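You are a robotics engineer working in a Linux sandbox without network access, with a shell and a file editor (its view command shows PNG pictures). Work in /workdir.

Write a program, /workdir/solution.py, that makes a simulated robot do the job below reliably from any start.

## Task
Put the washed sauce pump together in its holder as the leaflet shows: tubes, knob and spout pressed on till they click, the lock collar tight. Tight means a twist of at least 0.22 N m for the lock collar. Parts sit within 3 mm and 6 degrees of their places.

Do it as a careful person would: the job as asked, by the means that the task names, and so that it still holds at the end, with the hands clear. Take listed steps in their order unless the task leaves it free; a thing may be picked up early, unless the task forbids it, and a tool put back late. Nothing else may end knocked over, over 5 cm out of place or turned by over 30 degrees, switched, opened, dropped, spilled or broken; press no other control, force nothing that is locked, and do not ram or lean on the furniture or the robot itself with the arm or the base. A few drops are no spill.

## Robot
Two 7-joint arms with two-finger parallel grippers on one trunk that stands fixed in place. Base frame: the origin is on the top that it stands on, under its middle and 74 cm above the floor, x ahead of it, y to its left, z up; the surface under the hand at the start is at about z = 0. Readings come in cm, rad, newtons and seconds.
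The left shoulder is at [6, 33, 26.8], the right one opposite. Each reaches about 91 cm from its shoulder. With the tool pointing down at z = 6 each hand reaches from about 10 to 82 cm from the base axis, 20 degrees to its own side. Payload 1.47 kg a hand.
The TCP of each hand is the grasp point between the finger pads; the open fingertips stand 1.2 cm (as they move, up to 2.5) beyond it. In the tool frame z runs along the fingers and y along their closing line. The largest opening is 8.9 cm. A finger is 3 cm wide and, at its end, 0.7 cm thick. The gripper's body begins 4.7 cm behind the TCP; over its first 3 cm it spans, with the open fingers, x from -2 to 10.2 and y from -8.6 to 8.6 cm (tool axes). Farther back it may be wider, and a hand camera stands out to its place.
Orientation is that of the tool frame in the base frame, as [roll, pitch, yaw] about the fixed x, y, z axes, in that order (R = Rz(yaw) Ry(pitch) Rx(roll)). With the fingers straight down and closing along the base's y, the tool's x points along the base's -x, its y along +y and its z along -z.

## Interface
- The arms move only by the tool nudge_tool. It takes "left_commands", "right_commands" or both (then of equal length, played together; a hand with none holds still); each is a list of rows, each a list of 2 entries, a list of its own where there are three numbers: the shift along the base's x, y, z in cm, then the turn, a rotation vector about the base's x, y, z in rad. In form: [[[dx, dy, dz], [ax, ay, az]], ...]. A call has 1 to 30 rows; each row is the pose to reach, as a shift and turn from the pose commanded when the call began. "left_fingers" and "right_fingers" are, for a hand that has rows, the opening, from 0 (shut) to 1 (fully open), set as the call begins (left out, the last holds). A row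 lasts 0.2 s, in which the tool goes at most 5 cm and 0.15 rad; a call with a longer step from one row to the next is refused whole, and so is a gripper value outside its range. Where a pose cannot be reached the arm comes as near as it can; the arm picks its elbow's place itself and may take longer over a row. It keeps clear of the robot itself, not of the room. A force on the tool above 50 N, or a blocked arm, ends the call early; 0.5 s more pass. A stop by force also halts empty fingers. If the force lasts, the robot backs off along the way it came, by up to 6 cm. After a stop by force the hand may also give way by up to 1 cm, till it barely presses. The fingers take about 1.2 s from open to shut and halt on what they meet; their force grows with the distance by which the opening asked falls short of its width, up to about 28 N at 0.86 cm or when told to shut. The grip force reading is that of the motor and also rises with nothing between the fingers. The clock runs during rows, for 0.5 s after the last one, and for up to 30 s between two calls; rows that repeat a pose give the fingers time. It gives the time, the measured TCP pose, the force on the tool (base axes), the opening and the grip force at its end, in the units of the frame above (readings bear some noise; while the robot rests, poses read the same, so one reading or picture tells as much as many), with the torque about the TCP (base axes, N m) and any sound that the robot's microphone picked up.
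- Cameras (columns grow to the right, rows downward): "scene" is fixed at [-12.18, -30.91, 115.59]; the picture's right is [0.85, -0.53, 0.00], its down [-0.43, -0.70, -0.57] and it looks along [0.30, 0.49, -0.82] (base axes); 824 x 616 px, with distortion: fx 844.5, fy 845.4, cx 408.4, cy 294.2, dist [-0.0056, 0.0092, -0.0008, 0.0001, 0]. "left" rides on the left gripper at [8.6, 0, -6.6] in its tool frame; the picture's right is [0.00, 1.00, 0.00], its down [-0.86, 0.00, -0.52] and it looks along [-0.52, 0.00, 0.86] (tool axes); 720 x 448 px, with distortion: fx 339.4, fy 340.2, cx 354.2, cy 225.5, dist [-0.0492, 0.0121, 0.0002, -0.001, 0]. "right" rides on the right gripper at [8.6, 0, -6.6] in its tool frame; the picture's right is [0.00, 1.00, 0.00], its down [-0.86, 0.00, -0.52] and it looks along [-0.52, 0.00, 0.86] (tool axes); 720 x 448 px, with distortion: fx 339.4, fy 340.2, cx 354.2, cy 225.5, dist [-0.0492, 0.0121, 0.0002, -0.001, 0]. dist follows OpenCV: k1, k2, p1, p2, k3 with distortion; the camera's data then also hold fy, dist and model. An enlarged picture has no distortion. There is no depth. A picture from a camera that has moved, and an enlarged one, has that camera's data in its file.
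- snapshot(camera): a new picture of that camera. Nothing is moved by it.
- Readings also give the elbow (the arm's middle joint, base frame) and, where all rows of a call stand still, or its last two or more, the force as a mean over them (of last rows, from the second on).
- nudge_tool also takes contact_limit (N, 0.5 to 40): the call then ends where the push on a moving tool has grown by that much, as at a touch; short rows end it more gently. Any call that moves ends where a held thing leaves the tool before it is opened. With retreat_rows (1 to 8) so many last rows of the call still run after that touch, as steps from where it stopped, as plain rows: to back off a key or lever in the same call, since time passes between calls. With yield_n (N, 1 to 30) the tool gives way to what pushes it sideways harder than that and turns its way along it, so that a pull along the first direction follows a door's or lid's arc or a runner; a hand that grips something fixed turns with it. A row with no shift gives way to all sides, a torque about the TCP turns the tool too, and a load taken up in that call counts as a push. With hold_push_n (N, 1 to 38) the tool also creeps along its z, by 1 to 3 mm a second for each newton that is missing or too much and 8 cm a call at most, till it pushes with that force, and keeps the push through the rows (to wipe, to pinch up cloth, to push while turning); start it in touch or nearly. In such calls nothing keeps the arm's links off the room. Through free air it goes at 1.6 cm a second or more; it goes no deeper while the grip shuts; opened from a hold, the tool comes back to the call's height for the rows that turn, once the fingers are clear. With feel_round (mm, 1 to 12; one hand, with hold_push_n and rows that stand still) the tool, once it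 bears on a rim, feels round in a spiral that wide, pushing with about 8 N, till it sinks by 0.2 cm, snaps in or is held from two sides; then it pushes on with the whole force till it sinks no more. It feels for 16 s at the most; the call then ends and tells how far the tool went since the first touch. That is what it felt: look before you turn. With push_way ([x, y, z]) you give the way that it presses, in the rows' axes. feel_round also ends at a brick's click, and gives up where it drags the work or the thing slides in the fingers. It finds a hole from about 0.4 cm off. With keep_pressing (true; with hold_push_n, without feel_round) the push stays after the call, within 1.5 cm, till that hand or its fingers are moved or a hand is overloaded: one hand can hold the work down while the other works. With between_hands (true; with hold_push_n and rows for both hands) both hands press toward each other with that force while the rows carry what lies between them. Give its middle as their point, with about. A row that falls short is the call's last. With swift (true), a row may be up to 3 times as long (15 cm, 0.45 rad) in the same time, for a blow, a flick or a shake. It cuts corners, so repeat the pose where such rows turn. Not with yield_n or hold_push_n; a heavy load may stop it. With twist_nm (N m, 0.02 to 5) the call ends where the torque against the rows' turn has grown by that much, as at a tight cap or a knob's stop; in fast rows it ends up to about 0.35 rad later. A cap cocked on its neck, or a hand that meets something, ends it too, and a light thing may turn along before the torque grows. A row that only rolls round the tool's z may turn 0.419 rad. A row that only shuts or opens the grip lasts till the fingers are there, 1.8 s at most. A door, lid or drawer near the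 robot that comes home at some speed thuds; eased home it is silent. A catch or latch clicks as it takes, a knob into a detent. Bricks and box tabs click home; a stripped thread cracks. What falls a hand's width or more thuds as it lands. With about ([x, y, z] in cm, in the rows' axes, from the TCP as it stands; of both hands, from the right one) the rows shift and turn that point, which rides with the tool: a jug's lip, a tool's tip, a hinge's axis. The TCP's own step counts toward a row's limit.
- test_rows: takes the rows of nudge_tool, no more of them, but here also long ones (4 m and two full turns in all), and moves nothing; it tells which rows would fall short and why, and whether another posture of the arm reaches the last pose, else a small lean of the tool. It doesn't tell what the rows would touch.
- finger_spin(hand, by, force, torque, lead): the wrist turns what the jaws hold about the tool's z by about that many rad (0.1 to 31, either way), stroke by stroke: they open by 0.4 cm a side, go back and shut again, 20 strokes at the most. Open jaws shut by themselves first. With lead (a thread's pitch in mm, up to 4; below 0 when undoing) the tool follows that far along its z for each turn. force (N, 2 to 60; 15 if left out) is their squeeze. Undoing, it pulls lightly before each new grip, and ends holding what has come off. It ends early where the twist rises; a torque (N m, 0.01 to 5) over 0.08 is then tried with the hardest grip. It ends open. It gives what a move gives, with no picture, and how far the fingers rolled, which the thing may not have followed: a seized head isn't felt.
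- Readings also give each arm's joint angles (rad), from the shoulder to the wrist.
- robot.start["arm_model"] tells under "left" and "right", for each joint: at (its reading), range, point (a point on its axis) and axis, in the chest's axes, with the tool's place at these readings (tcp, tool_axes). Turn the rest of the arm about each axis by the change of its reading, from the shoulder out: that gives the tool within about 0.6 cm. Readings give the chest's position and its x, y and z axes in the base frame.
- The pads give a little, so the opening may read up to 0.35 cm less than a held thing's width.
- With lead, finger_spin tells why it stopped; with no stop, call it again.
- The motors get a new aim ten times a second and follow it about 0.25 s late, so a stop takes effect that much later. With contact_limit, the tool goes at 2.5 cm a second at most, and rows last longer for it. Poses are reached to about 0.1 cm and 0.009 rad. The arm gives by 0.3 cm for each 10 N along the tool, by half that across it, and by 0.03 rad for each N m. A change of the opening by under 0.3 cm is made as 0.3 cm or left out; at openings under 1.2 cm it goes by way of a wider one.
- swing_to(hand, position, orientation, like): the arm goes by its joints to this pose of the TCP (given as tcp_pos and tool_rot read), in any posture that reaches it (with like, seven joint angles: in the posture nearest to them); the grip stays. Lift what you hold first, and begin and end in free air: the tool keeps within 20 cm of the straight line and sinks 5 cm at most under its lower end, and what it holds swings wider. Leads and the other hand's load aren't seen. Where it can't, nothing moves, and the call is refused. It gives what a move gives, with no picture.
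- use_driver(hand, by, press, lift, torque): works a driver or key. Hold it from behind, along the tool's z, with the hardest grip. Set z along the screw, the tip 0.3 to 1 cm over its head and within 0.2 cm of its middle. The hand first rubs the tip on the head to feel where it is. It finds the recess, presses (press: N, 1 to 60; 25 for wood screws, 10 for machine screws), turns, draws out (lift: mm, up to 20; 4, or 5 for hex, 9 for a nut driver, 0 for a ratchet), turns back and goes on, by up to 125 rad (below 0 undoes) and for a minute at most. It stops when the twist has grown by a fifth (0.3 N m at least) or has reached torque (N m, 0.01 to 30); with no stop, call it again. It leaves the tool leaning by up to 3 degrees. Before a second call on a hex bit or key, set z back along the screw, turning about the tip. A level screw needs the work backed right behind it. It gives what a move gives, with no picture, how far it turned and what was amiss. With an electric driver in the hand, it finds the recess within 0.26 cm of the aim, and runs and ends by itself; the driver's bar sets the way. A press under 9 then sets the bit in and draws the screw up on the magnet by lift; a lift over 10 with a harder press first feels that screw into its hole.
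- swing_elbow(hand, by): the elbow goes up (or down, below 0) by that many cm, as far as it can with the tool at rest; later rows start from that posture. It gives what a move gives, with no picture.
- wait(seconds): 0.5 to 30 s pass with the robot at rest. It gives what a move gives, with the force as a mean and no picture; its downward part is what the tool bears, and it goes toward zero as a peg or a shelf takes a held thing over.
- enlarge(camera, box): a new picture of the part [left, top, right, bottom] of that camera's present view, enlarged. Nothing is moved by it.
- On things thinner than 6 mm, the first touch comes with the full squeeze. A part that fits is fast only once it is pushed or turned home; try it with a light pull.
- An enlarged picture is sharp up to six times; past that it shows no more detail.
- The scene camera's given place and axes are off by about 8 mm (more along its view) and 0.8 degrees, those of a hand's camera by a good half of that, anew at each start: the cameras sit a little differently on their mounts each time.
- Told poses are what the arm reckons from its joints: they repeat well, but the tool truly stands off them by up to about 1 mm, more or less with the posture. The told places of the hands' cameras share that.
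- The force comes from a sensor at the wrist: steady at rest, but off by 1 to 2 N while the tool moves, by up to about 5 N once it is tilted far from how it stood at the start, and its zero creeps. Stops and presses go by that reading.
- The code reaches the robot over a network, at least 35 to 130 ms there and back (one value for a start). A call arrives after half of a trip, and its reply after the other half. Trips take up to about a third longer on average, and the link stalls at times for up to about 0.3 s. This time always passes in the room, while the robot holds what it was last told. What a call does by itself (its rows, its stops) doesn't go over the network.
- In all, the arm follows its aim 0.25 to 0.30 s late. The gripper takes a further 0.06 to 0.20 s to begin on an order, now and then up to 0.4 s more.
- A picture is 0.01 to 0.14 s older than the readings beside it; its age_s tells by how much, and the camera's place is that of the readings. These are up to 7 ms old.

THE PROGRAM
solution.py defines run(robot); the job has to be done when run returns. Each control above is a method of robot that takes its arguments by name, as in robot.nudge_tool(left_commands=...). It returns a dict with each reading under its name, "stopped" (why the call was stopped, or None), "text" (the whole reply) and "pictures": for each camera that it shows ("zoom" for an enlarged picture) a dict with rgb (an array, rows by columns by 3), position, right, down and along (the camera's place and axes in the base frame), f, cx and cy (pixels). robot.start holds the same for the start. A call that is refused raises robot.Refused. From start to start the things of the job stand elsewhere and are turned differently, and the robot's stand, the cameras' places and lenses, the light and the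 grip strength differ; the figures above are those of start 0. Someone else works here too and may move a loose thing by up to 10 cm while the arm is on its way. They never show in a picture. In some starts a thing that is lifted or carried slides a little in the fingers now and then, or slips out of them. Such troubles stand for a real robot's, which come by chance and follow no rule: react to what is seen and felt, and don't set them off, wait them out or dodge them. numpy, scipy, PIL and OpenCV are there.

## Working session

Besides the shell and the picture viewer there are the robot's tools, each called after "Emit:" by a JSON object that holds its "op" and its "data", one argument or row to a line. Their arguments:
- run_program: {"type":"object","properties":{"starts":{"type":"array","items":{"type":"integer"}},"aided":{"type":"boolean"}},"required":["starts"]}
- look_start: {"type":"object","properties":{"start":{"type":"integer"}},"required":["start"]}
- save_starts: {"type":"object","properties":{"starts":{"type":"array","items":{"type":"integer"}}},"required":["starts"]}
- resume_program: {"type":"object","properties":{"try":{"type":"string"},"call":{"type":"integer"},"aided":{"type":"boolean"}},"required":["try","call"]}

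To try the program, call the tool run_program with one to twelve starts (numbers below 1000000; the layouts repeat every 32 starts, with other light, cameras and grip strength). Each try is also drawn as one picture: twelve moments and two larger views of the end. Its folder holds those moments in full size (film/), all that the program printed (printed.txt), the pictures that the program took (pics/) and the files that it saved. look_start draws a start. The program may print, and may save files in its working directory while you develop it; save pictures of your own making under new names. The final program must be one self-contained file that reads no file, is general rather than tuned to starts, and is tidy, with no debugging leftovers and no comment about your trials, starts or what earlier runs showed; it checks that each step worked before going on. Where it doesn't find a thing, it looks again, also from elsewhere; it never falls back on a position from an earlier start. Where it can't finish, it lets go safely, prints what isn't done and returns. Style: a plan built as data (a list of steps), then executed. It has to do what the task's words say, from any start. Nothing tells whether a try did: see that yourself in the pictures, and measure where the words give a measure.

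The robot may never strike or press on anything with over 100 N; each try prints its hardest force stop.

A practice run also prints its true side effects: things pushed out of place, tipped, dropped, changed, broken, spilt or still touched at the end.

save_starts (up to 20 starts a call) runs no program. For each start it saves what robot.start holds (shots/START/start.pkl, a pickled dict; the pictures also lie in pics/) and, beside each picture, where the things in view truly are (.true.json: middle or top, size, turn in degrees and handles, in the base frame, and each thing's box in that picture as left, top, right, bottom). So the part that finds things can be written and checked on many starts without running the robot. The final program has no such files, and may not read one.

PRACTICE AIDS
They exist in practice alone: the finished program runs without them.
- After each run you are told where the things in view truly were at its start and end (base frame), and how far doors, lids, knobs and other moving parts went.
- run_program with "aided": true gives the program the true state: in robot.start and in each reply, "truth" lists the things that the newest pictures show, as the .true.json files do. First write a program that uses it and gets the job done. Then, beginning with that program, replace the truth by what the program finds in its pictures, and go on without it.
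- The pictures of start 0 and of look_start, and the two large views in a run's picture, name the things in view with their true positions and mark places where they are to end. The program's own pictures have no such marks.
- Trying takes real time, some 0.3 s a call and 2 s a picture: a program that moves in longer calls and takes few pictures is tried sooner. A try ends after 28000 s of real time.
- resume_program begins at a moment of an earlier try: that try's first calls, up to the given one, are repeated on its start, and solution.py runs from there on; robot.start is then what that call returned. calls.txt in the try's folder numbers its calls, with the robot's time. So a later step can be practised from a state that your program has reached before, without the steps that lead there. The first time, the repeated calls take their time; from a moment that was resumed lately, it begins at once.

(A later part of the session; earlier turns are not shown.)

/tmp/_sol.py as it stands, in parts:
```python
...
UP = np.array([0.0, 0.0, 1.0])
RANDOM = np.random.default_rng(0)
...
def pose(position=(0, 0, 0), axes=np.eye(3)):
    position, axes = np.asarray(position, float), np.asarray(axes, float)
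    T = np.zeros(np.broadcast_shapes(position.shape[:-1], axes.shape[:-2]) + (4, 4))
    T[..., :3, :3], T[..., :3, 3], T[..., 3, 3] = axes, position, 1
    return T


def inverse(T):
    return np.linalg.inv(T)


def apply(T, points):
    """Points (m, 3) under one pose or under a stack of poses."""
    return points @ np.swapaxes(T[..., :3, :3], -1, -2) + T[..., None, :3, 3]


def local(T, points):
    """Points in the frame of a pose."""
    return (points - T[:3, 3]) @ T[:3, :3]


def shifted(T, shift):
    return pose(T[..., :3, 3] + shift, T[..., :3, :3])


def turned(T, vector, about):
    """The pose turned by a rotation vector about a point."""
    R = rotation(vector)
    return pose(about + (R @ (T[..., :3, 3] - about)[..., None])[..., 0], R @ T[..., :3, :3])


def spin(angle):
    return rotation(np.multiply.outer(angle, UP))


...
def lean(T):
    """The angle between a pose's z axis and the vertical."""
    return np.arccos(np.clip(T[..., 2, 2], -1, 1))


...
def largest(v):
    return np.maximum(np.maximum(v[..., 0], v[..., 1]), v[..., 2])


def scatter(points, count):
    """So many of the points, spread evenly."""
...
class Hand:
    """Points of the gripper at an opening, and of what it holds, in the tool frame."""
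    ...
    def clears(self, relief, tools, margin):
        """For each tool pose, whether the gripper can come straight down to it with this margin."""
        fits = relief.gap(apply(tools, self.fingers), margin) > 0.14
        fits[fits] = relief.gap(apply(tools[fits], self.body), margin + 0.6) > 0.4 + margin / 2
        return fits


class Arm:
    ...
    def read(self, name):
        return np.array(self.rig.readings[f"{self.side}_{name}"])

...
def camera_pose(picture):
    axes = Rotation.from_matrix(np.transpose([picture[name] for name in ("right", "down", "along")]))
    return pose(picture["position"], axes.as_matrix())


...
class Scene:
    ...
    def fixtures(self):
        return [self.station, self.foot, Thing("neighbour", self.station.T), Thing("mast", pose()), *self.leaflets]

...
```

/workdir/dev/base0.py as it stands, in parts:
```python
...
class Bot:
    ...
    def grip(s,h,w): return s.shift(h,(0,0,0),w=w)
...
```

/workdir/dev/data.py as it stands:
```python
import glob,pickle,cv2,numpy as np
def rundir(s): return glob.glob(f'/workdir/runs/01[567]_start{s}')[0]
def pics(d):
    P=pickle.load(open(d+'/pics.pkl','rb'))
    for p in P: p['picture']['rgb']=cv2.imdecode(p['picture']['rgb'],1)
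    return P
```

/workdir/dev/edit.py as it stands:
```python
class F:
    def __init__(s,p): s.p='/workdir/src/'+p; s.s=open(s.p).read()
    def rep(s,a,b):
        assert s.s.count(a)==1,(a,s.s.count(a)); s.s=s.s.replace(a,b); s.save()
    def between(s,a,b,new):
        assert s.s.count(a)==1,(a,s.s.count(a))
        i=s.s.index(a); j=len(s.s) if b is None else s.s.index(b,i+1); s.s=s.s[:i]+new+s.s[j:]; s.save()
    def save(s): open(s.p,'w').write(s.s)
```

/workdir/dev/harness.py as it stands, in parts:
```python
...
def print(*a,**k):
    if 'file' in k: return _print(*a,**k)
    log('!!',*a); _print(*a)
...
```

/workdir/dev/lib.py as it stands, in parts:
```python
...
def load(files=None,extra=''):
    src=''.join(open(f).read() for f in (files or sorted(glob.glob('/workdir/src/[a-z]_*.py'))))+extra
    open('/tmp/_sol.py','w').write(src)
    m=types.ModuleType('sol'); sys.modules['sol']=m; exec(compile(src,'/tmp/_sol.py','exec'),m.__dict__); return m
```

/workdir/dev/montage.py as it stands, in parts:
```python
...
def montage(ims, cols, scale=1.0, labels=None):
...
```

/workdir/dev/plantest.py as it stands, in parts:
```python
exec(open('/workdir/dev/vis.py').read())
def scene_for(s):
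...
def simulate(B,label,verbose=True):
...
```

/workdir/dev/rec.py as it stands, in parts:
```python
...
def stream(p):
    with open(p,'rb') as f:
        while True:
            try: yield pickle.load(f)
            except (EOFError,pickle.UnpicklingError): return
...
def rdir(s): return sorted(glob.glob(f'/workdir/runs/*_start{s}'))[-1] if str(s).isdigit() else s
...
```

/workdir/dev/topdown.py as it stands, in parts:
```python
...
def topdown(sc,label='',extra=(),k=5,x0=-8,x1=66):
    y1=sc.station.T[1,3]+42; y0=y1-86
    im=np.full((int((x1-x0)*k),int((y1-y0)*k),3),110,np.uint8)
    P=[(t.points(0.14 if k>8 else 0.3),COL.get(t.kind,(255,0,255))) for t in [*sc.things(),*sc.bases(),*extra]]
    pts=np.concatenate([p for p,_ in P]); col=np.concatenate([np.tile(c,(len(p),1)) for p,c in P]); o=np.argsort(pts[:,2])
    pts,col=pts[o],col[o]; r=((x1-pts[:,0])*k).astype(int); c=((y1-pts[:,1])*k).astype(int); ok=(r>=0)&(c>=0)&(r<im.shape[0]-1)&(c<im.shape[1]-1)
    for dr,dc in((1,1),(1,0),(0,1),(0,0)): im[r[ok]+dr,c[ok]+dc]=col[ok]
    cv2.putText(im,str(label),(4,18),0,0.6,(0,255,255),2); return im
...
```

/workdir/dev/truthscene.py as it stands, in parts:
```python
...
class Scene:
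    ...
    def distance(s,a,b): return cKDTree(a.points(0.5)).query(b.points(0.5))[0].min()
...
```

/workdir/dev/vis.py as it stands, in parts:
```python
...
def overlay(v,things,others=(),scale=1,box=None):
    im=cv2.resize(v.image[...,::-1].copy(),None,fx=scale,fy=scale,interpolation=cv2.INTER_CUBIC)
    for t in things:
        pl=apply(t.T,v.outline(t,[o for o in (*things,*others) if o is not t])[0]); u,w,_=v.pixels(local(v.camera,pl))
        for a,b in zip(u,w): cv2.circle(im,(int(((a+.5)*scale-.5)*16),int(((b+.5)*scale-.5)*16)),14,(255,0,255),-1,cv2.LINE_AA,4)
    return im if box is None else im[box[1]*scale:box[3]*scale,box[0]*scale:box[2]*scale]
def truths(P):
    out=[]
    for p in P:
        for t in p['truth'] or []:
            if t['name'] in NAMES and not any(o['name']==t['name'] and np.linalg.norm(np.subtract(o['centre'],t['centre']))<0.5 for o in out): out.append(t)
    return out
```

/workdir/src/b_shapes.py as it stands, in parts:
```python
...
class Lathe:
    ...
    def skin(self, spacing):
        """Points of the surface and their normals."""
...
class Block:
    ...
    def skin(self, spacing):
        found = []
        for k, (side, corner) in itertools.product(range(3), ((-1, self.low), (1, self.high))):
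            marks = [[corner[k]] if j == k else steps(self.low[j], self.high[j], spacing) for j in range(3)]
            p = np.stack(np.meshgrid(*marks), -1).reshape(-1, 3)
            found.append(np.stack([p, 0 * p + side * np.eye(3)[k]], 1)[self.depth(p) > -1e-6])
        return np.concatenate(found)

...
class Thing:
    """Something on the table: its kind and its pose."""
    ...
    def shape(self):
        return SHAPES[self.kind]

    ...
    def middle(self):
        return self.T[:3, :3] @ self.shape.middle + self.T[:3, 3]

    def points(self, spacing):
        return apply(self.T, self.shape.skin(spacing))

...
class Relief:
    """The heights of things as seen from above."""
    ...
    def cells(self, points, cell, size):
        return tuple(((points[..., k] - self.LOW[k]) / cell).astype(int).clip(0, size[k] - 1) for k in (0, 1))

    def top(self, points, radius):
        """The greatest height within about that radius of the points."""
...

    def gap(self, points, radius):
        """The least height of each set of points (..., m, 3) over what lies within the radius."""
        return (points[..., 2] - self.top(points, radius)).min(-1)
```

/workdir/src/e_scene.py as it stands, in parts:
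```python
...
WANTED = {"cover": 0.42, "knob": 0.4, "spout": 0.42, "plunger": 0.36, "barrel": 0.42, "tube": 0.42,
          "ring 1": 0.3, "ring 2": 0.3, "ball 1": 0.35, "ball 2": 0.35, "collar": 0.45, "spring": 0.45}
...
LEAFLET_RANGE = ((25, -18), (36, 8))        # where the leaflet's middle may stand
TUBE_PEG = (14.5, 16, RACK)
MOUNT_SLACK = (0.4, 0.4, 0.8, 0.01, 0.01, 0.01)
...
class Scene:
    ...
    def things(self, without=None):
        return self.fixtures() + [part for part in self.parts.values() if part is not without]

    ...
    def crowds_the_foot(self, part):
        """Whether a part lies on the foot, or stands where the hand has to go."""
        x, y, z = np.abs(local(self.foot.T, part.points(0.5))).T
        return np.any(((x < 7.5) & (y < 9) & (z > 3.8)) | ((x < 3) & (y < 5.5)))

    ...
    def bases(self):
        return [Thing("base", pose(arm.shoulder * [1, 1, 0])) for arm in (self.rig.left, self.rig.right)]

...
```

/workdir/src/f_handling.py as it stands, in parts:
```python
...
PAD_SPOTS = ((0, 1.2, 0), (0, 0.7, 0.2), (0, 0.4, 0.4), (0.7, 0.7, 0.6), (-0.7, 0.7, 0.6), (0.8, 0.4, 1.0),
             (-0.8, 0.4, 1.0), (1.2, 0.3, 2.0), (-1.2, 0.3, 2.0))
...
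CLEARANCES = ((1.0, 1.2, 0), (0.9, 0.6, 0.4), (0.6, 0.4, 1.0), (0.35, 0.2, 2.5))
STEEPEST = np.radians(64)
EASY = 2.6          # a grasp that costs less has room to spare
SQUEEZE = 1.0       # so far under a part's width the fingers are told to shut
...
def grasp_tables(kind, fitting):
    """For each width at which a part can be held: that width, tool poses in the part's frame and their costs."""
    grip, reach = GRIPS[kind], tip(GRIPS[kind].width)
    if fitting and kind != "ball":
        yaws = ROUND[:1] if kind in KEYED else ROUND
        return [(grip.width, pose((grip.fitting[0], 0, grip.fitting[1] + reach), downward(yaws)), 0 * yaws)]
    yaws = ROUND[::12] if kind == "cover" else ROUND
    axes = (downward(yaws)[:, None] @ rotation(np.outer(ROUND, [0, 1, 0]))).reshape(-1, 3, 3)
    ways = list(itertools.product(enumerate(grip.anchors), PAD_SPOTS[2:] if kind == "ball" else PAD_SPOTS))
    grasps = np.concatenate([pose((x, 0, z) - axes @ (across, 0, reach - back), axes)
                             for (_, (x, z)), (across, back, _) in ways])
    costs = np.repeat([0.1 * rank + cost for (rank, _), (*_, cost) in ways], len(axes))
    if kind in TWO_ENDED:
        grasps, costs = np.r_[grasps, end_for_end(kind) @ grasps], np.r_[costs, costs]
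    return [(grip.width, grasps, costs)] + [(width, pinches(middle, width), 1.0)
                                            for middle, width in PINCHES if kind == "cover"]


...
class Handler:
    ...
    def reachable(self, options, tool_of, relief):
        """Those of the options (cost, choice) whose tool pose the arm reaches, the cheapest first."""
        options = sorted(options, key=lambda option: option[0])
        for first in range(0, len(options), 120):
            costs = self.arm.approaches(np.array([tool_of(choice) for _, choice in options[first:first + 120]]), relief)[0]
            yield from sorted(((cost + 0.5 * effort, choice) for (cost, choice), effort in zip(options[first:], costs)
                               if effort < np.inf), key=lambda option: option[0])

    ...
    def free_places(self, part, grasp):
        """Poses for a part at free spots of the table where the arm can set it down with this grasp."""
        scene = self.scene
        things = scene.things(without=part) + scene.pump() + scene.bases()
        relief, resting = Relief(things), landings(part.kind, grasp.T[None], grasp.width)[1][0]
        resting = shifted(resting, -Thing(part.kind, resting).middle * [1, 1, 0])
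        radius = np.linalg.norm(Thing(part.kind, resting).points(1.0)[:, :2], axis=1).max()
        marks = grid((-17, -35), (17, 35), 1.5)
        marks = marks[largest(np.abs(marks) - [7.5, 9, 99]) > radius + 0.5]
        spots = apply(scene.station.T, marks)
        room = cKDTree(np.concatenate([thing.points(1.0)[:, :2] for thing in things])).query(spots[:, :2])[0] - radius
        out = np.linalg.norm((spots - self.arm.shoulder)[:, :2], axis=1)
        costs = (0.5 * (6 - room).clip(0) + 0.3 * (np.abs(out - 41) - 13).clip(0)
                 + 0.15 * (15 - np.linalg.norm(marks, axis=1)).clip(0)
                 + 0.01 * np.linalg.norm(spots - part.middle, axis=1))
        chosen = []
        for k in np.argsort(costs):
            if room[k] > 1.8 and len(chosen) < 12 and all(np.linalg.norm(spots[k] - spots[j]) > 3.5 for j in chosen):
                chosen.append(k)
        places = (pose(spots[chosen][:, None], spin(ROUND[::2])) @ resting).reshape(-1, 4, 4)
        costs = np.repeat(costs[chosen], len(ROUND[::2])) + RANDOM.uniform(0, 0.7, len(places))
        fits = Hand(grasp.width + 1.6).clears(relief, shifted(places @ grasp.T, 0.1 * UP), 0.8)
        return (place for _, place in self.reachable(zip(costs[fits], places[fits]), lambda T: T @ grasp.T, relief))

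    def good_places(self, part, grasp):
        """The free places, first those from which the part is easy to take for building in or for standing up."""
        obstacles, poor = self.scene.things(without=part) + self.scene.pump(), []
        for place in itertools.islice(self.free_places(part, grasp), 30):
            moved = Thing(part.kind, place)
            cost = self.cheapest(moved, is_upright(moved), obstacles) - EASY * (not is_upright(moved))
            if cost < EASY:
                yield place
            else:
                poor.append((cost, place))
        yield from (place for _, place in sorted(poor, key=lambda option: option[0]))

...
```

```bash
cd /workdir; cat > /tmp/e1.py <<'EOF'
import sys; sys.path.insert(0,'/workdir/dev')
from edit import F
f=F('f_handling.py')
f.rep('''    ways = list(itertools.product(enumerate(grip.anchors), PAD_SPOTS[2:] if kind == "ball" else PAD_SPOTS))
''','''    ways = list(itertools.product(enumerate(grip.anchors), (spot for spot in PAD_SPOTS if spot[1] < 0.5 or kind != "ball")))
''')
f.between('''        radius = np.linalg.norm(Thing(part.kind, resting)''','''    def good_places''','''        marks = RANDOM.uniform(*FREE_RANGE, (4000, 3))
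        places = scene.station.T @ pose(marks * [1, 1, 0], spin(marks[:, 2])) @ resting
        outlines, spots = apply(places, scatter(part.shape.skin(0.3), 24)), places[:, :3, 3]
        room = relief.distance(outlines).min(1)
        out = np.linalg.norm((spots - self.arm.shoulder)[:, :2], axis=1)
        costs = (0.5 * (6 - room).clip(0) + 0.3 * (np.abs(out - 41) - 13).clip(0) + RANDOM.uniform(0, 0.7, len(room))
                 + 0.15 * (17 - np.linalg.norm(marks[:, :2], axis=1)).clip(0)
                 + 0.01 * np.linalg.norm(spots - part.middle, axis=1))
        fits = (room > 1.8) & (largest(np.abs(local(scene.station.T, outlines)) - (*WORK_ROOM, 99)).min(1) > 0.5)
        fits[fits] = Hand(grasp.width + 1.6).clears(relief, shifted(places[fits] @ grasp.T, 0.1 * UP), 0.8)
        return (place for _, place in self.reachable(zip(costs[fits], places[fits]), lambda T: T @ grasp.T, relief))

''')
f.rep('''STEEPEST = np.radians(64)
''','''FREE_RANGE = ((-17, -34, 0), (17, 35, 2 * np.pi))       # where parts may be set down: x, y, yaw in the station's frame
STEEPEST = np.radians(64)
''')
f=F('e_scene.py')
f.rep('''((x < 7.5) & (y < 9) & (z > 3.8))''','''((x < WORK_ROOM[0]) & (y < WORK_ROOM[1]) & (z > 3.8))''')
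f.rep('''TUBE_PEG =''','''WORK_ROOM = (7.5, 9.0)                      # so far round the foot's middle the hand needs room
TUBE_PEG =''')
f=F('b_shapes.py')
f.rep('''    def gap(self, points, radius):''','''    def distance(self, points):
        """How far points are from the nearest thing, as seen from above."""
        free = cv2.dilate(self.maps[0], np.ones((3, 3))) == 0
        return self.CELL * cv2.distanceTransform(free.astype(np.uint8), cv2.DIST_L2, 3)[self.cells(points, self.CELL, self.SIZE)]

    def gap(self, points, radius):''')
EOF
python /tmp/e1.py
cat > dev/synth.py <<'EOF'
__n=__name__; __name__='x'; exec(open('/workdir/dev/topdown.py').read()); __name__=__n
ALL=[pickle.load(open(f'/workdir/dev/found/{s}.pkl','rb')) for s in range(128,160)]
def synth(seed):
    rng=np.random.default_rng(seed); base=128+seed%32; B=scene_for(base); sc=B.scene; sc.parts={'tube':sc.parts['tube']}
    for name in WANTED:
        for _ in range(300 if name!='tube' else 0):
            f=ALL[rng.integers(32)]; kind,T=f['parts'][name]; th=Thing(kind,sc.station.T@inverse(f['station'])@T)
            flat=th.points(0.3)[:,2].min()<0.15 and Relief([sc.station]).top(th.points(0.3),0.1).max()==0
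            if flat: th.T=shifted(turned(th.T,rng.uniform(0,6.3)*UP,th.middle),rng.normal(0,2,3)*[1,1,0])
            pts=th.points(0.3); others=Relief([t for t in sc.things() if flat or t.kind not in('station','foot')]+sc.bases())
            if others.top(pts,0.3).max()==0 and -36<local(sc.station.T,th.middle)[1]<37 and th.middle[0]>3: sc.parts[name]=th; break
    return B
if __name__=='__main__':
    for s in range(int(sys.argv[1]),int(sys.argv[2])):
        B=synth(s)
        if simulate(B,f's{s}',False): cv2.imwrite(f'/tmp/syn{s}.png',topdown(B.scene,s))
EOF
rm -f /tmp/syn*.png; (python dev/plantest.py 138 143 130 > /tmp/p1.txt 2>&1; python dev/synth.py 0 24 >> /tmp/p1.txt 2>&1 ) & (python dev/synth.py 24 50 > /tmp/p2.txt 2>&1); wait; cat /tmp/p1.txt /tmp/p2.txt | awk '{ if (length($0)<14) printf "%s; ", $0; else print "\n"$0 }'
```

```text
138 9s cover 4>0 c2.4 g1.0 t26/22 w6.26 | barrel 87>87 c7.8 g1.0 t3/3 | barrel 87>0 c2.8 g1.0 t42/45 | spring 0>0 c1.2 g1.0 t0/0 | #

143 9s barrel 87>0 c5.7 g0.9 t31/60 | (cover none) | tube 0>0 c0.0 g1.0 t0/0 | cover 20>0 c2.1 g1.0 t2/22 w2.26 | plunger 96>96 c12.6 g0.6 t24/24 | plunger 96>0 c5.2 g1.0 t36/60 | spring 0>0 c1.9 g1.0 t30/30 | #

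130 8s spring 2>0 c0.1 g1.0 t2/0 | cover 19>0 c1.8 g1.0 t3/22 w6.26 | barrel 85>0 c3.1 g1.0 t40/45 | collar 0>0 c1.3 g1.0 t15/15 | ring 1 0>0 c0.4 g1.0 t0/0 | knob 0>0 c0.0 g1.0 t0/0 | spout 0>0 c0.0 g1.0 t0/0 | #
```

```bash
cd /workdir; sed -i 's/__n=__name__; __name__=.x.; exec(open(.\/workdir\/dev\/topdown.py.).read()); __name__=__n/__m=__name__; __name__="x"; exec(open("\/workdir\/dev\/topdown.py").read()); __name__=__m/' dev/synth.py; (python dev/synth.py 0 32 > /tmp/p1.txt 2>&1 ) & (python dev/synth.py 32 64 > /tmp/p2.txt 2>&1); wait; cat /tmp/p1.txt /tmp/p2.txt | awk '{ if (length($0)<14) printf "%s; ", $0; else print "\n"$0 }'
```

```text
Still running in the background as job /tmp/bash_jobs.1000/7a2e5cce8b35 (pid 5052).
```

```bash
cd /workdir; cat > /tmp/v1.py <<'EOF'
exec(open('/workdir/dev/vis.py').read()); from rec import *
R=Run(sys.argv[1],S); ims=[]
for n in map(int,sys.argv[2:]):
    B,v,tr=R.at(n); sc=B.scene; th=[p for k,p in sc.parts.items() if k in sc.built]+([B.arm.held] if B.arm.load else [])
    ims.append(cv2.resize(overlay(v,th,sc.fixtures()),(720,448)))
cv2.imwrite('/tmp/v.png',montage(ims,2,labels=sys.argv[2:]))
EOF
grep -n "enlarge" runs/018_start161/log.txt | awk -F'[: ]' '$2>400{printf "%s ",$2}'; python /tmp/v1.py 161 420 473 563 587; cat /tmp/p1.txt /tmp/p2.txt | awk '{ if (length($0)<14) printf "%s; ", $0; else print "\n"$0 }'
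```

```text
402 410 415 420 433 455 459 464 473 536 544 549 554 563 568 573 578 587 596 601 606 631 639 644 649 674 s0 14s 4; s1 11s 4; s2 11s 4; s3 18s 5; s4 19s 7; s5 13s 4; s6 16s 3; s7 22s 5; s8 24s 6; s9 18s 4; s10 17s 5; 
s11 2s (ball 2 none) | **no grasp was found for the ball**
s12 17s 5; s13 17s 4; s14 18s 6; s15 26s 9; s16 15s 4; 
s17 2s (cover none) | **no grasp was found for the cover**
s18 26s 8; s19 20s 4; s20 28s 6; s21 17s 4; s22 24s 6; s23 15s 4; s24 18s 4; s25 14s 4; s26 19s 4; s27 13s 2; s28 30s 7; s29 11s 8; s30 7s 4; s31 11s 4; s32 17s 5; s33 19s 5; 
s34 1s (ball 1 none) | **no grasp was found for the ball**
s35 18s 5; s36 26s 5; s37 17s 6; s38 12s 3; s39 16s 3; s40 12s 4; s41 19s 7; 
s42 2s (ball 2 none) | **no grasp was found for the ball**
s43 16s 4; s44 17s 5; s45 19s 5; s46 17s 6; s47 17s 4; s48 11s 2; 
s49 4s spring 12>0 c1.0 g1.0 t6/15 | (ball 2 none) | **no grasp was found for the ball**
s50 12s 3; s51 15s 3; s52 14s 3; s53 19s 6; s54 17s 5; s55 21s 7; s56 10s 2; s57 18s 6; s58 18s 4; s59 23s 6; s60 19s 4; s61 18s 5; s62 12s 3; s63 14s 4; 
```

View /tmp/v.png

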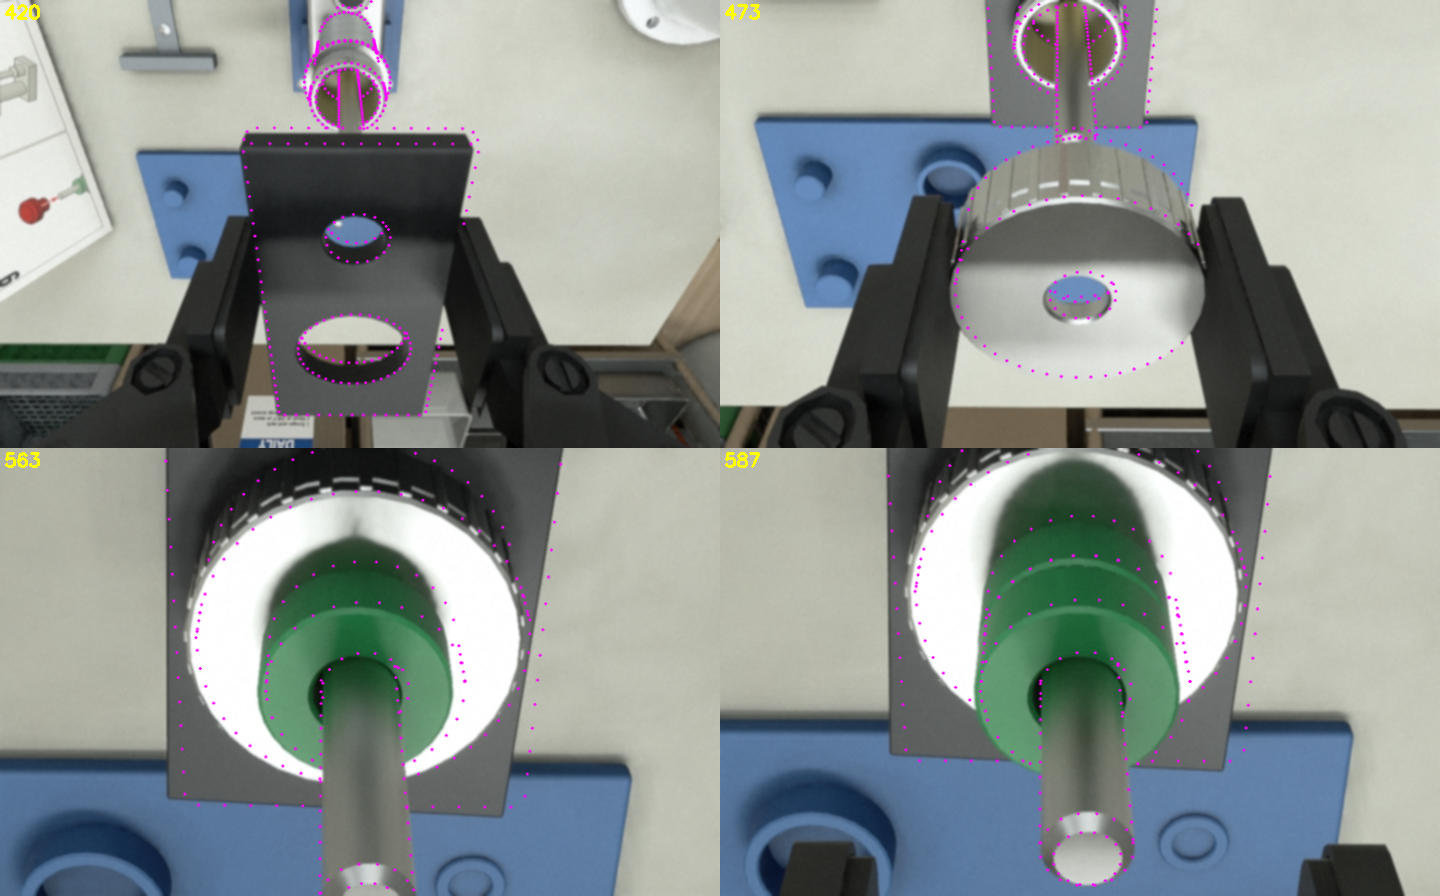

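```bash
cd /workdir; cat > /tmp/d1.py <<'EOF'
__name__='x'; exec(open('/workdir/dev/synth.py').read())
for s,n in((11,'ball 2'),(34,'ball 1'),(42,'ball 2'),(49,'ball 2'),(17,'cover')):
    B=synth(s); sc=B.scene; p=sc.parts[n]; print(s,local(sc.station.T,p.middle),p.middle,p.T[:3,0],np.degrees(lean(p.T)))
for k,f in enumerate(ALL):
    for n in('ball 1','ball 2'):
        m=local(f['station'],Thing(*f['parts'][n]).middle)
        if m[2]>0.9: print(k,m,end='; ')
EOF
python /tmp/d1.py
```

```text
11 [ 6.31 16.87  1.9 ] [36.2 18.3  1.9] [1. 0. 0.] 0.0
34 [25.65 22.49  0.65] [50.56 29.    0.65] [ 0.94 -0.34  0.  ] 1.7075472925031877e-06
42 [ 6.31 16.87  1.9 ] [36.2  18.39  1.9 ] [ 1. -0.  0.] 0.0
49 [ 6.31 16.87  1.9 ] [36.2  18.44  1.9 ] [1. 0. 0.] 0.0
17 [-7.97 19.62  0.79] [21.93 21.18  0.79] [-0.02 -1.   -0.  ] 5.637656163789722
1 [12.95 21.06  1.45]; 1 [-3.57 15.31  1.58]; 3 [ 0.62 25.98  1.45]; 4 [ 2.75 20.51  1.45]; 7 [-5.35 19.45  1.45]; 10 [ 9.71 20.44  1.45]; 19 [-4.73 18.11  1.45]; 22 [ 4.01 16.7   1.37]; 24 [ 8.76 18.33  1.45]; 25 [-0.23 23.86  1.45]; 26 [-0.12 16.81  1.45]; 26 [ 9.87 20.91  1.45]; 27 [-3.37 18.16  1.45]; 27 [ 7.9  18.92  1.45]; 28 [ 6.31 16.87  1.9 ]; 29 [ 9.12 20.98  1.45]; 30 [-1.56 15.15  1.45]; 30 [ 1.47 18.83  1.45]; 
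```

View /tmp/syn17.png

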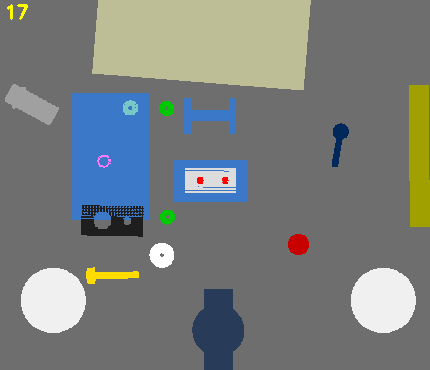

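```bash
cd /workdir; cat > /tmp/v2.py <<'EOF'
exec(open('/workdir/dev/vis.py').read())
d=rundir(156); P=pics(d); print([ (t['centre'],t.get('size')) for t in truths(P) if 'ball' in t['name']])
ims=[]
for p in P[2:]:
    q=p['picture']; T=camera_pose(q); c=local(T,np.array([36.3,18.0,1.9])); u,v=q['f']*c[:2]/c[2]+(q['cx'],q['cy'])
    if c[2]>0 and 30<u<690 and 30<v<418: ims.append(cv2.resize(q['rgb'][int(v)-28:int(v)+28,int(u)-28:int(u)+28,::-1],None,fx=6,fy=6,interpolation=cv2.INTER_CUBIC))
im=cv2.imread(sorted(glob.glob('/workdir/runs/018_start161/pics/*zoom*.png'))[-7]); 
cv2.imwrite('/tmp/v.png',montage(ims,4))
EOF
python /tmp/v2.py; ls runs/018_start161/pics | head -5
```

```text
[([37.8, 2.8, 0.7], [1.3, 1.3, 1.3]), ([36.4, 18.2, 1.5], [1.3, 1.3, 1.3])]
000_left.json
000_left.png
000_right.json
000_right.png
000_scene.json
```

View /tmp/v.png

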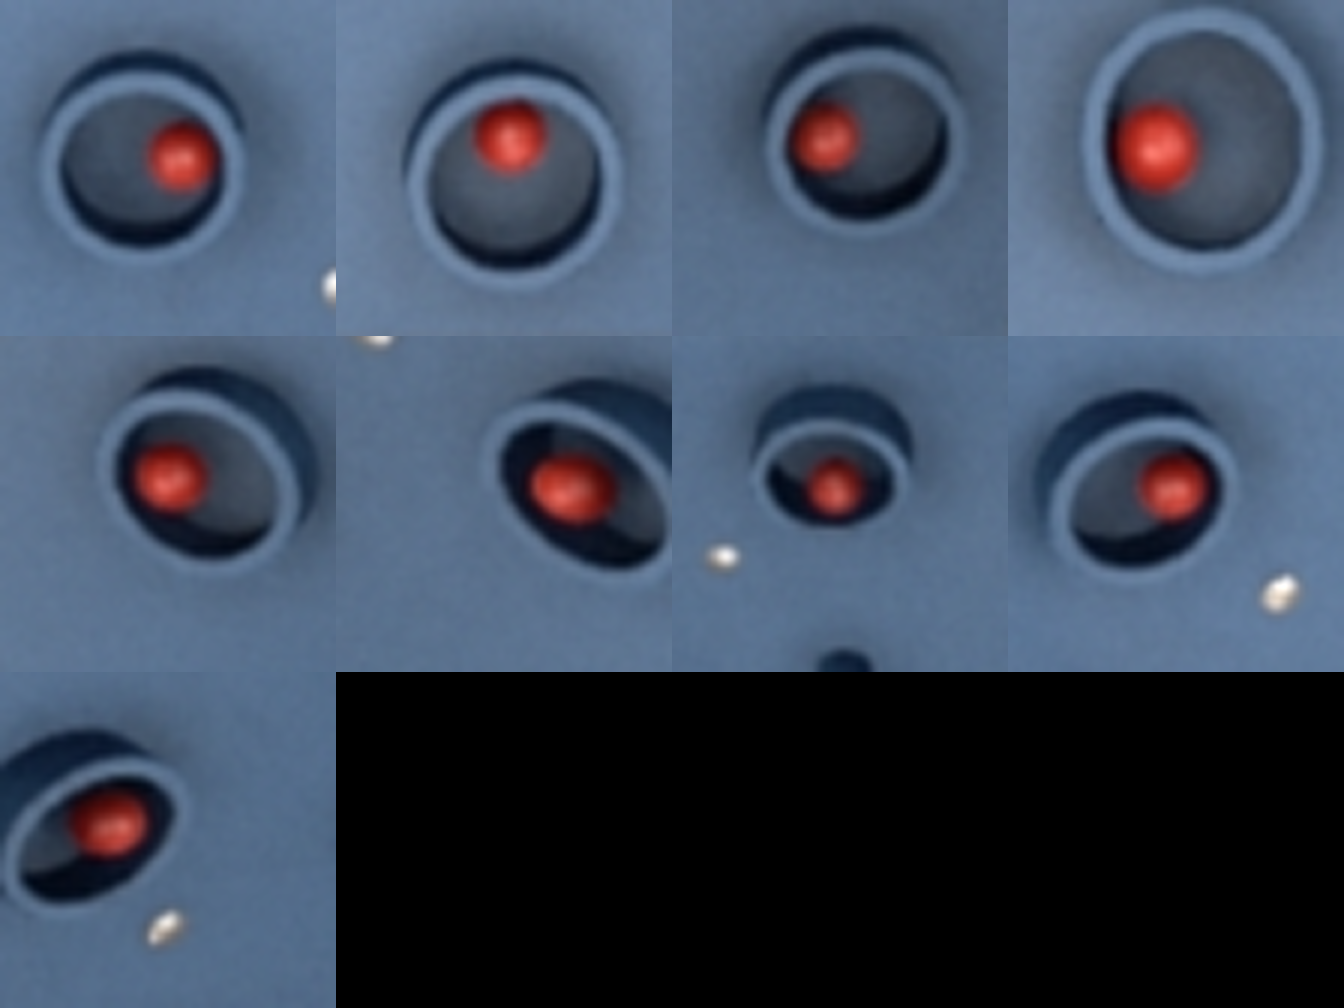

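```bash
cd /workdir; awk '/== screw_on/,/== slide_on ring 1/' runs/018_start160/log.txt | grep -v "fingers=\|nul 14" | tail -22 | cut -c1-170; grep -A22 "LOWER knob" runs/018_start161/log.txt | cut -c1-150
```

```text
835 t1150 nul 3  p 29.98 33.77 14.4 r 3.14 0.0 -0.833 F 0.2 -0.2 -0.3 M 0.0 0.02 0.21 w 4.67  
836 t1152 nul 3  p 30.01 33.77 14.4 r 3.14 -0.002 -0.843 F 1.4 -0.4 -0.3 M -0.05 0.01 0.25 w 4.67  
837 t1153 nul 3  p 30.03 33.77 14.4 r 3.14 -0.002 -0.854 F 1.4 -0.3 -0.2 M 0.01 0.04 0.24 w 4.67  
838 t1154 nul 3  p 30.03 33.78 14.4 r 3.138 -0.002 -0.866 F 0.3 0.0 -0.2 M 0.03 0.0 0.29 w 4.67  
839 t1155 nul 3  p 30.03 33.79 14.4 r 3.138 -0.002 -0.88 F 0.2 0.2 -0.3 M 0.01 0.0 0.28 w 4.67  
840 t1156 nul 3  p 30.03 33.79 14.4 r 3.138 -0.002 -0.894 F 0.1 0.0 -0.3 M 0.02 0.02 0.25 w 4.67  
841 t1158 nul 3  p 30.07 33.76 14.37 r 3.14 0.0 -0.902 F 1.7 1.7 -0.4 M 0.1 0.0 0.27 w 4.67  
842 t1159 nul 3  p 30.07 33.76 14.37 r 3.14 0.0 -0.918 F 0.3 0.2 -0.2 M 0.03 0.03 0.25 w 4.67  
843 t1160 nul 3  p 30.07 33.77 14.37 r 3.14 0.0 -0.929 F -0.1 0.2 -0.3 M 0.01 0.01 0.21 w 4.67  
845 t1162 nul 3  p 30.01 33.77 14.23 r 3.138 0.002 -0.662 F 0.1 -0.1 -0.4 M 0.02 0.0 0.01 w 5.47  
847 t1165 nul 20 nm=0.2 p 30.0 33.76 14.34 r 3.138 0.0 -0.675 F -0.6 0.0 0.2 M 0.04 0.0 -0.22 w 4.67 row 2: the torque grew by the amount asked 
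848 t1166 nul 3  p 30.0 33.77 14.34 r 3.138 0.0 -0.679 F 0.0 -0.2 -0.5 M 0.02 0.02 0.16 w 4.67  
849 t1167 nul 3  p 30.01 33.77 14.34 r 3.138 0.0 -0.686 F 0.0 -0.3 -0.3 M 0.03 0.01 0.16 w 4.67  
850 t1168 nul 3  p 30.01 33.78 14.34 r 3.138 0.0 -0.7 F 0.0 0.1 -0.3 M 0.03 0.01 0.15 w 4.67  
851 t1170 nul 3  p 30.01 33.78 14.34 r 3.138 0.0 -0.711 F 0.1 -0.2 -0.3 M 0.01 0.0 0.2 w 4.67  
852 t1171 nul 3  p 30.01 33.78 14.34 r 3.138 0.0 -0.723 F 0.0 -0.2 -0.1 M 0.02 -0.02 0.2 w 4.67  
853 t1172 nul 3  p 30.02 33.78 14.34 r 3.138 0.0 -0.732 F 0.7 -0.4 -0.3 M 0.02 0.04 0.26 w 4.67  
854 t1173 nul 3  p 30.05 33.78 14.32 r 3.136 0.0 -0.738 F 1.5 -0.5 -0.2 M 0.01 0.08 0.4 w 4.67  
856 t1175 nul 3  p 29.98 33.81 22.71 r 3.14 -0.004 -0.756 F 0.2 -0.3 -0.3 M 0.04 0.01 0.0 w 5.47  
858 enlarge camera=left box=[242, 130, 452, 261]
  fit collar q 0.48 moved [ 0.16  0.08 -0.22] [0.1 0.1 0.2] at [30.11 33.72 12.03] lean 0.1 err [-0.19  0.12 -0.17] tilt 2
== slide_on ring 1 call 858 cpu 88
  LOWER knob True height 0.07
612 t866 nul 3  p 30.25 38.62 21.05 r 3.138 -0.007 -1.573 F -0.7 -0.1 4.3 M -0.06 0.06 0.0 w 3.75  
613 t867 nul 3  p 30.26 38.6 21.04 r -3.142 -0.005 -1.571 F -1.3 0.1 8.1 M -0.05 0.11 0.0 w 3.75  
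614 t868 nul 3  p 30.24 38.58 21.03 r -3.138 -0.005 -1.571 F -1.4 0.3 11.2 M -0.03 0.08 0.0 w 3.75  
615 t870 nul 3  p 30.23 38.63 21.02 r -3.134 -0.007 -1.571 F -1.7 -0.8 15.0 M -0.08 0.12 0.01 w 3.75  
616 t870 nul 1  p 30.19 38.61 21.05 r 3.14 -0.007 -1.571 F -0.3 0.3 0.6 M -0.05 -0.03 0.0 w 3.75  
617 t872 nul 1 fingers=0.56 p 30.19 38.61 21.04 r 3.14 -0.007 -1.571 F -0.3 0.4 0.1 M -0.06 -0.03 0.01 w 5.05  
618 t872 nul 1  p 30.18 38.62 24.29 r -3.141 -0.005 -1.573 F 0.1 0.4 0.1 M -0.05 0.02 0.0 w 5.05  
619 t874 nul 1 fingers=0.0 p 30.19 38.62 24.3 r -3.141 -0.005 -1.573 F 0.1 0.5 0.1 M -0.06 0.02 0.0 w 0.0  
620 t875 nul 2  p 30.03 38.68 24.04 r -3.135 -0.003 -1.572 F 0.0 0.5 0.4 M -0.06 0.0 0.0 w 0.0  
621 t877 nul 10 limit=3 p 30.06 38.71 22.9 r -3.135 -0.003 -1.572 F 0.1 0.2 0.6 M -0.02 0.04 0.0 w 0.0 row 9: touch 
622 t878 nul 3  p 30.06 38.7 22.89 r -3.133 -0.003 -1.572 F -0.3 0.3 4.2 M -0.05 0.05 0.0 w 0.0  
623 t880 nul 3  p 30.05 38.7 22.88 r -3.131 -0.004 -1.571 F -0.6 0.2 7.6 M -0.04 0.06 0.0 w 0.0  
624 t881 nul 3  p 30.11 38.71 22.87 r -3.128 -0.003 -1.571 F -0.8 0.2 11.3 M -0.05 0.08 0.0 w 0.0  
625 t882 nul 3  p 30.15 38.7 22.85 r -3.126 -0.003 -1.571 F -1.0 0.0 14.8 M -0.03 0.11 0.01 w 0.0  
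626 t883 nul 3  p 30.16 38.7 22.84 r -3.126 -0.003 -1.571 F -1.5 0.1 16.6 M -0.04 0.12 0.0 w 0.0  
627 t884 nul 3  p 30.18 38.73 22.76 r -3.128 -0.001 -1.569 F -2.4 -0.5 20.8 M -0.15 0.13 0.0 w 0.0  {'heard': 'snap'}
628 t885 nul 1  p 29.87 38.64 24.35 r -3.136 0.0 -1.571 F 0.1 0.4 -0.4 M -0.05 0.03 0.01 w 0.0  
629 t887 nul 1 fingers=0.56 p 29.87 38.64 24.35 r -3.136 0.0 -1.571 F 0.1 0.3 -0.4 M -0.05 0.03 0.01 w 5.0  
631 enlarge camera=left box=[248, 189, 464, 323]
  fit knob q 0.86 moved [ 0.05 -0.   -0.07] [ 0.   0.1 -0.2] at [30.07 38.71 18.83] lean 0.1 err [-0.03  0.11 -0.07] tilt 0
== press_on spout call 631 cpu 72
632 t890 nul 1 fingers=0.54 p 29.87 38.64 24.34 r -3.136 0.0 -1.571 F 0.2 0.3 -0.4 M -0.04 0.03 0.01 w 4.72  
```

```bash
cd /workdir; cat > /tmp/t1.py <<'EOF'
import sys; sys.path.insert(0,'/workdir/dev')
from rec import *
d=rdir(sys.argv[1]); last={}
for n,r in enumerate(stream(d+'/replies.pkl')):
    if n==0 or isinstance(r[1],str) or not r[1].get('pictures'): continue
    out=[]
    for t in r[1].get('truth') or []:
        if t['name'] in sys.argv[2].split(',') and t['centre'][2]>float(sys.argv[3]) and abs(t['centre'][0]-30)<5.5:
            s=f"{t['name'].split()[-1]} {t['centre']} t{t['tilt']} y{t['yaw']}"
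            if last.get(t['name'])!=s: out.append(s); last[t['name']]=s
    if out: print(n,' | '.join(out))
print(r[0]); 
EOF
python /tmp/t1.py 160 "pump barrel,outlet tube,plunger,red knob,valve foot,lock collar,swivel spout" 2 | tail -32; grep -n "^==" runs/018_start160/log.txt | tail -12; awk '/== press_on barrel/,/== press_on tube/' runs/018_start160/log.txt | tail -22 | cut -c1-150
```

```text
1 plunger [33.8, 58.1, 5.8] t0 y161.0 | foot [30.0, 31.5, 2.3] t0 y-90.0
564 barrel [30.1, 35.1, 12.2] t0 y79.0
583 barrel [30.1, 33.6, 7.6] t1 y78.0
598 tube [27.2, 28.6, 13.2] t2 y165.0
623 barrel [30.0, 33.6, 7.6] t1 y78.0 | tube [30.0, 28.5, 8.6] t0 y166.0
656 barrel [30.1, 33.6, 7.6] t1 y78.0
670 plunger [33.7, 58.1, 5.8] t0 y161.0
679 plunger [30.1, 33.6, 20.7] t0 y-19.0
691 plunger [30.2, 33.7, 13.6] t0 y-18.0 | tube [30.0, 28.6, 8.6] t0 y166.0 | foot [30.0, 31.6, 2.3] t0 y-90.0
731 tube [30.0, 28.5, 8.6] t0 y166.0 | foot [30.0, 31.5, 2.3] t0 y-90.0
756 barrel [30.1, 33.6, 7.6] t1 y79.0 | tube [30.1, 28.6, 8.6] t0 y166.0 | foot [30.1, 31.6, 2.3] t0 y-90.0
773 collar [30.1, 33.7, 22.5] t1 y85.0
858 plunger [30.2, 33.6, 13.6] t1 y-20.0 | barrel [30.2, 33.6, 7.6] t2 y74.0 | tube [30.0, 28.5, 8.6] t0 y165.0 | collar [30.3, 33.6, 12.2] t2 y71.0 | foot [30.0, 31.5, 2.3] t0 y-91.0
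882 barrel [30.2, 33.6, 7.6] t1 y74.0 | collar [30.3, 33.6, 12.2] t1 y71.0
906 plunger [30.2, 33.6, 13.6] t0 y-20.0
921 knob [30.1, 33.7, 23.1] t0 y129.0
950 plunger [30.3, 33.6, 13.6] t0 y-18.0 | barrel [30.1, 33.6, 7.6] t1 y75.0 | knob [30.3, 33.6, 18.9] t0 y128.0
964 spout [26.5, 26.1, 19.1] t0 y-92.0
998 plunger [30.2, 33.6, 13.6] t0 y-16.0 | barrel [30.2, 33.5, 7.6] t1 y75.0 | tube [30.0, 28.5, 8.6] t0 y166.0 | collar [30.3, 33.6, 12.2] t1 y72.0 | knob [30.2, 33.6, 18.9] t0 y129.0 | spout [29.9, 25.7, 14.8] t0 y-92.0 | foot [30.0, 31.5, 2.3] t0 y-90.0
nudge_tool
517:== drop_in ball 1 call 487 cpu 77
553:== drop_in ball 2 call 520 cpu 78
585:== press_on barrel call 548 cpu 79
625:== press_on tube call 583 cpu 80
670:== drop_in spring call 623 cpu 81
707:== slide_on plunger call 656 cpu 83
745:== slide_on cover call 691 cpu 84
828:== screw_on collar call 756 cpu 86
935:== slide_on ring 1 call 858 cpu 88
964:== slide_on ring 2 call 882 cpu 89
993:== press_on knob call 906 cpu 90
1042:== press_on spout call 950 cpu 92
565 t745 nul 1  p 30.06 33.55 17.44 r -3.14 -0.002 -1.569 F -0.2 0.5 -1.8 M -0.07 -0.03 0.01 w 3.52  
566 t746 nul 1  p 30.04 33.56 16.52 r -3.14 -0.002 -1.569 F -0.1 0.3 -1.9 M -0.04 -0.02 0.0 w 3.52  
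567 t747 nul 1  p 30.08 33.54 15.73 r -3.14 -0.002 -1.569 F -0.2 0.2 -1.6 M -0.02 -0.03 0.0 w 3.52  
568 t748 nul 1  p 30.08 33.55 15.14 r -3.14 -0.002 -1.569 F -0.2 0.2 -1.9 M -0.03 -0.03 0.0 w 3.52  
  LINEUP barrel (0, 0) held [29.9  33.64  4.59] aim [30.02 33.65  4.59]
569 t750 nul 10 limit=3 p 30.08 33.55 14.03 r -3.14 -0.004 -1.569 F -0.4 -0.3 -1.7 M -0.08 0.0 -0.01 w 3.52 row 6: touch 
  LOWER barrel True height 0.88
570 t751 nul 3  p 30.11 33.55 14.0 r -3.141 -0.003 -1.569 F -1.1 0.1 1.7 M -0.07 0.1 0.01 w 3.52  
571 t752 nul 3  p 30.13 33.53 13.86 r 3.14 -0.002 -1.569 F -2.1 0.3 4.7 M -0.04 0.17 0.0 w 3.52  
572 t753 nul 3  p 30.12 33.53 13.6 r 3.14 -0.002 -1.569 F -1.7 0.2 3.5 M -0.01 0.15 0.0 w 3.52  
573 t754 nul 3  p 30.08 33.55 13.56 r -3.14 -0.003 -1.569 F -1.3 -0.6 5.7 M -0.06 0.12 -0.01 w 3.52  
574 t755 nul 3  p 30.08 33.55 13.49 r -3.14 -0.002 -1.567 F -1.6 0.5 9.4 M 0.01 0.21 0.01 w 3.52  
575 t757 nul 3  p 30.13 33.58 13.4 r -3.141 -0.005 -1.568 F -3.0 -0.5 11.8 M -0.06 0.25 0.01 w 3.52  
576 t758 nul 3  p 30.1 33.59 13.38 r -3.14 -0.003 -1.568 F -2.6 -0.5 14.3 M -0.05 0.26 0.0 w 3.52  
577 t759 nul 3  p 30.09 33.55 13.36 r -3.138 -0.001 -1.567 F -3.1 0.6 17.4 M 0.01 0.3 0.01 w 3.52  
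578 t760 nul 3  p 30.01 33.53 13.02 r -3.133 -0.002 -1.567 F -1.6 -0.2 13.5 M 0.02 0.15 0.01 w 3.52  {'heard': 'snap'}
579 t761 nul 1  p 30.02 33.52 13.02 r -3.135 -0.002 -1.567 F 0.7 0.0 -3.1 M -0.05 -0.12 0.04 w 3.52  
580 t762 nul 1 fingers=0.54 p 30.02 33.52 13.09 r -3.135 -0.002 -1.567 F -0.1 0.2 -0.3 M -0.02 -0.01 0.01 w 4.76  
581 t763 nul 1  p 30.05 33.54 16.52 r -3.135 -0.003 -1.567 F 0.1 0.0 -0.5 M 0.01 0.01 0.0 w 4.76  
583 enlarge camera=left box=[183, 129, 515, 335]
  fit barrel q 0.76 moved [ 0.08  0.1  -0.07] [-0.5  0.2 -0.3] at [29.97 33.7   7.48] lean 0.5 err [-0.13  0.1  -0.12] tilt 1
== press_on tube call 583 cpu 80
```

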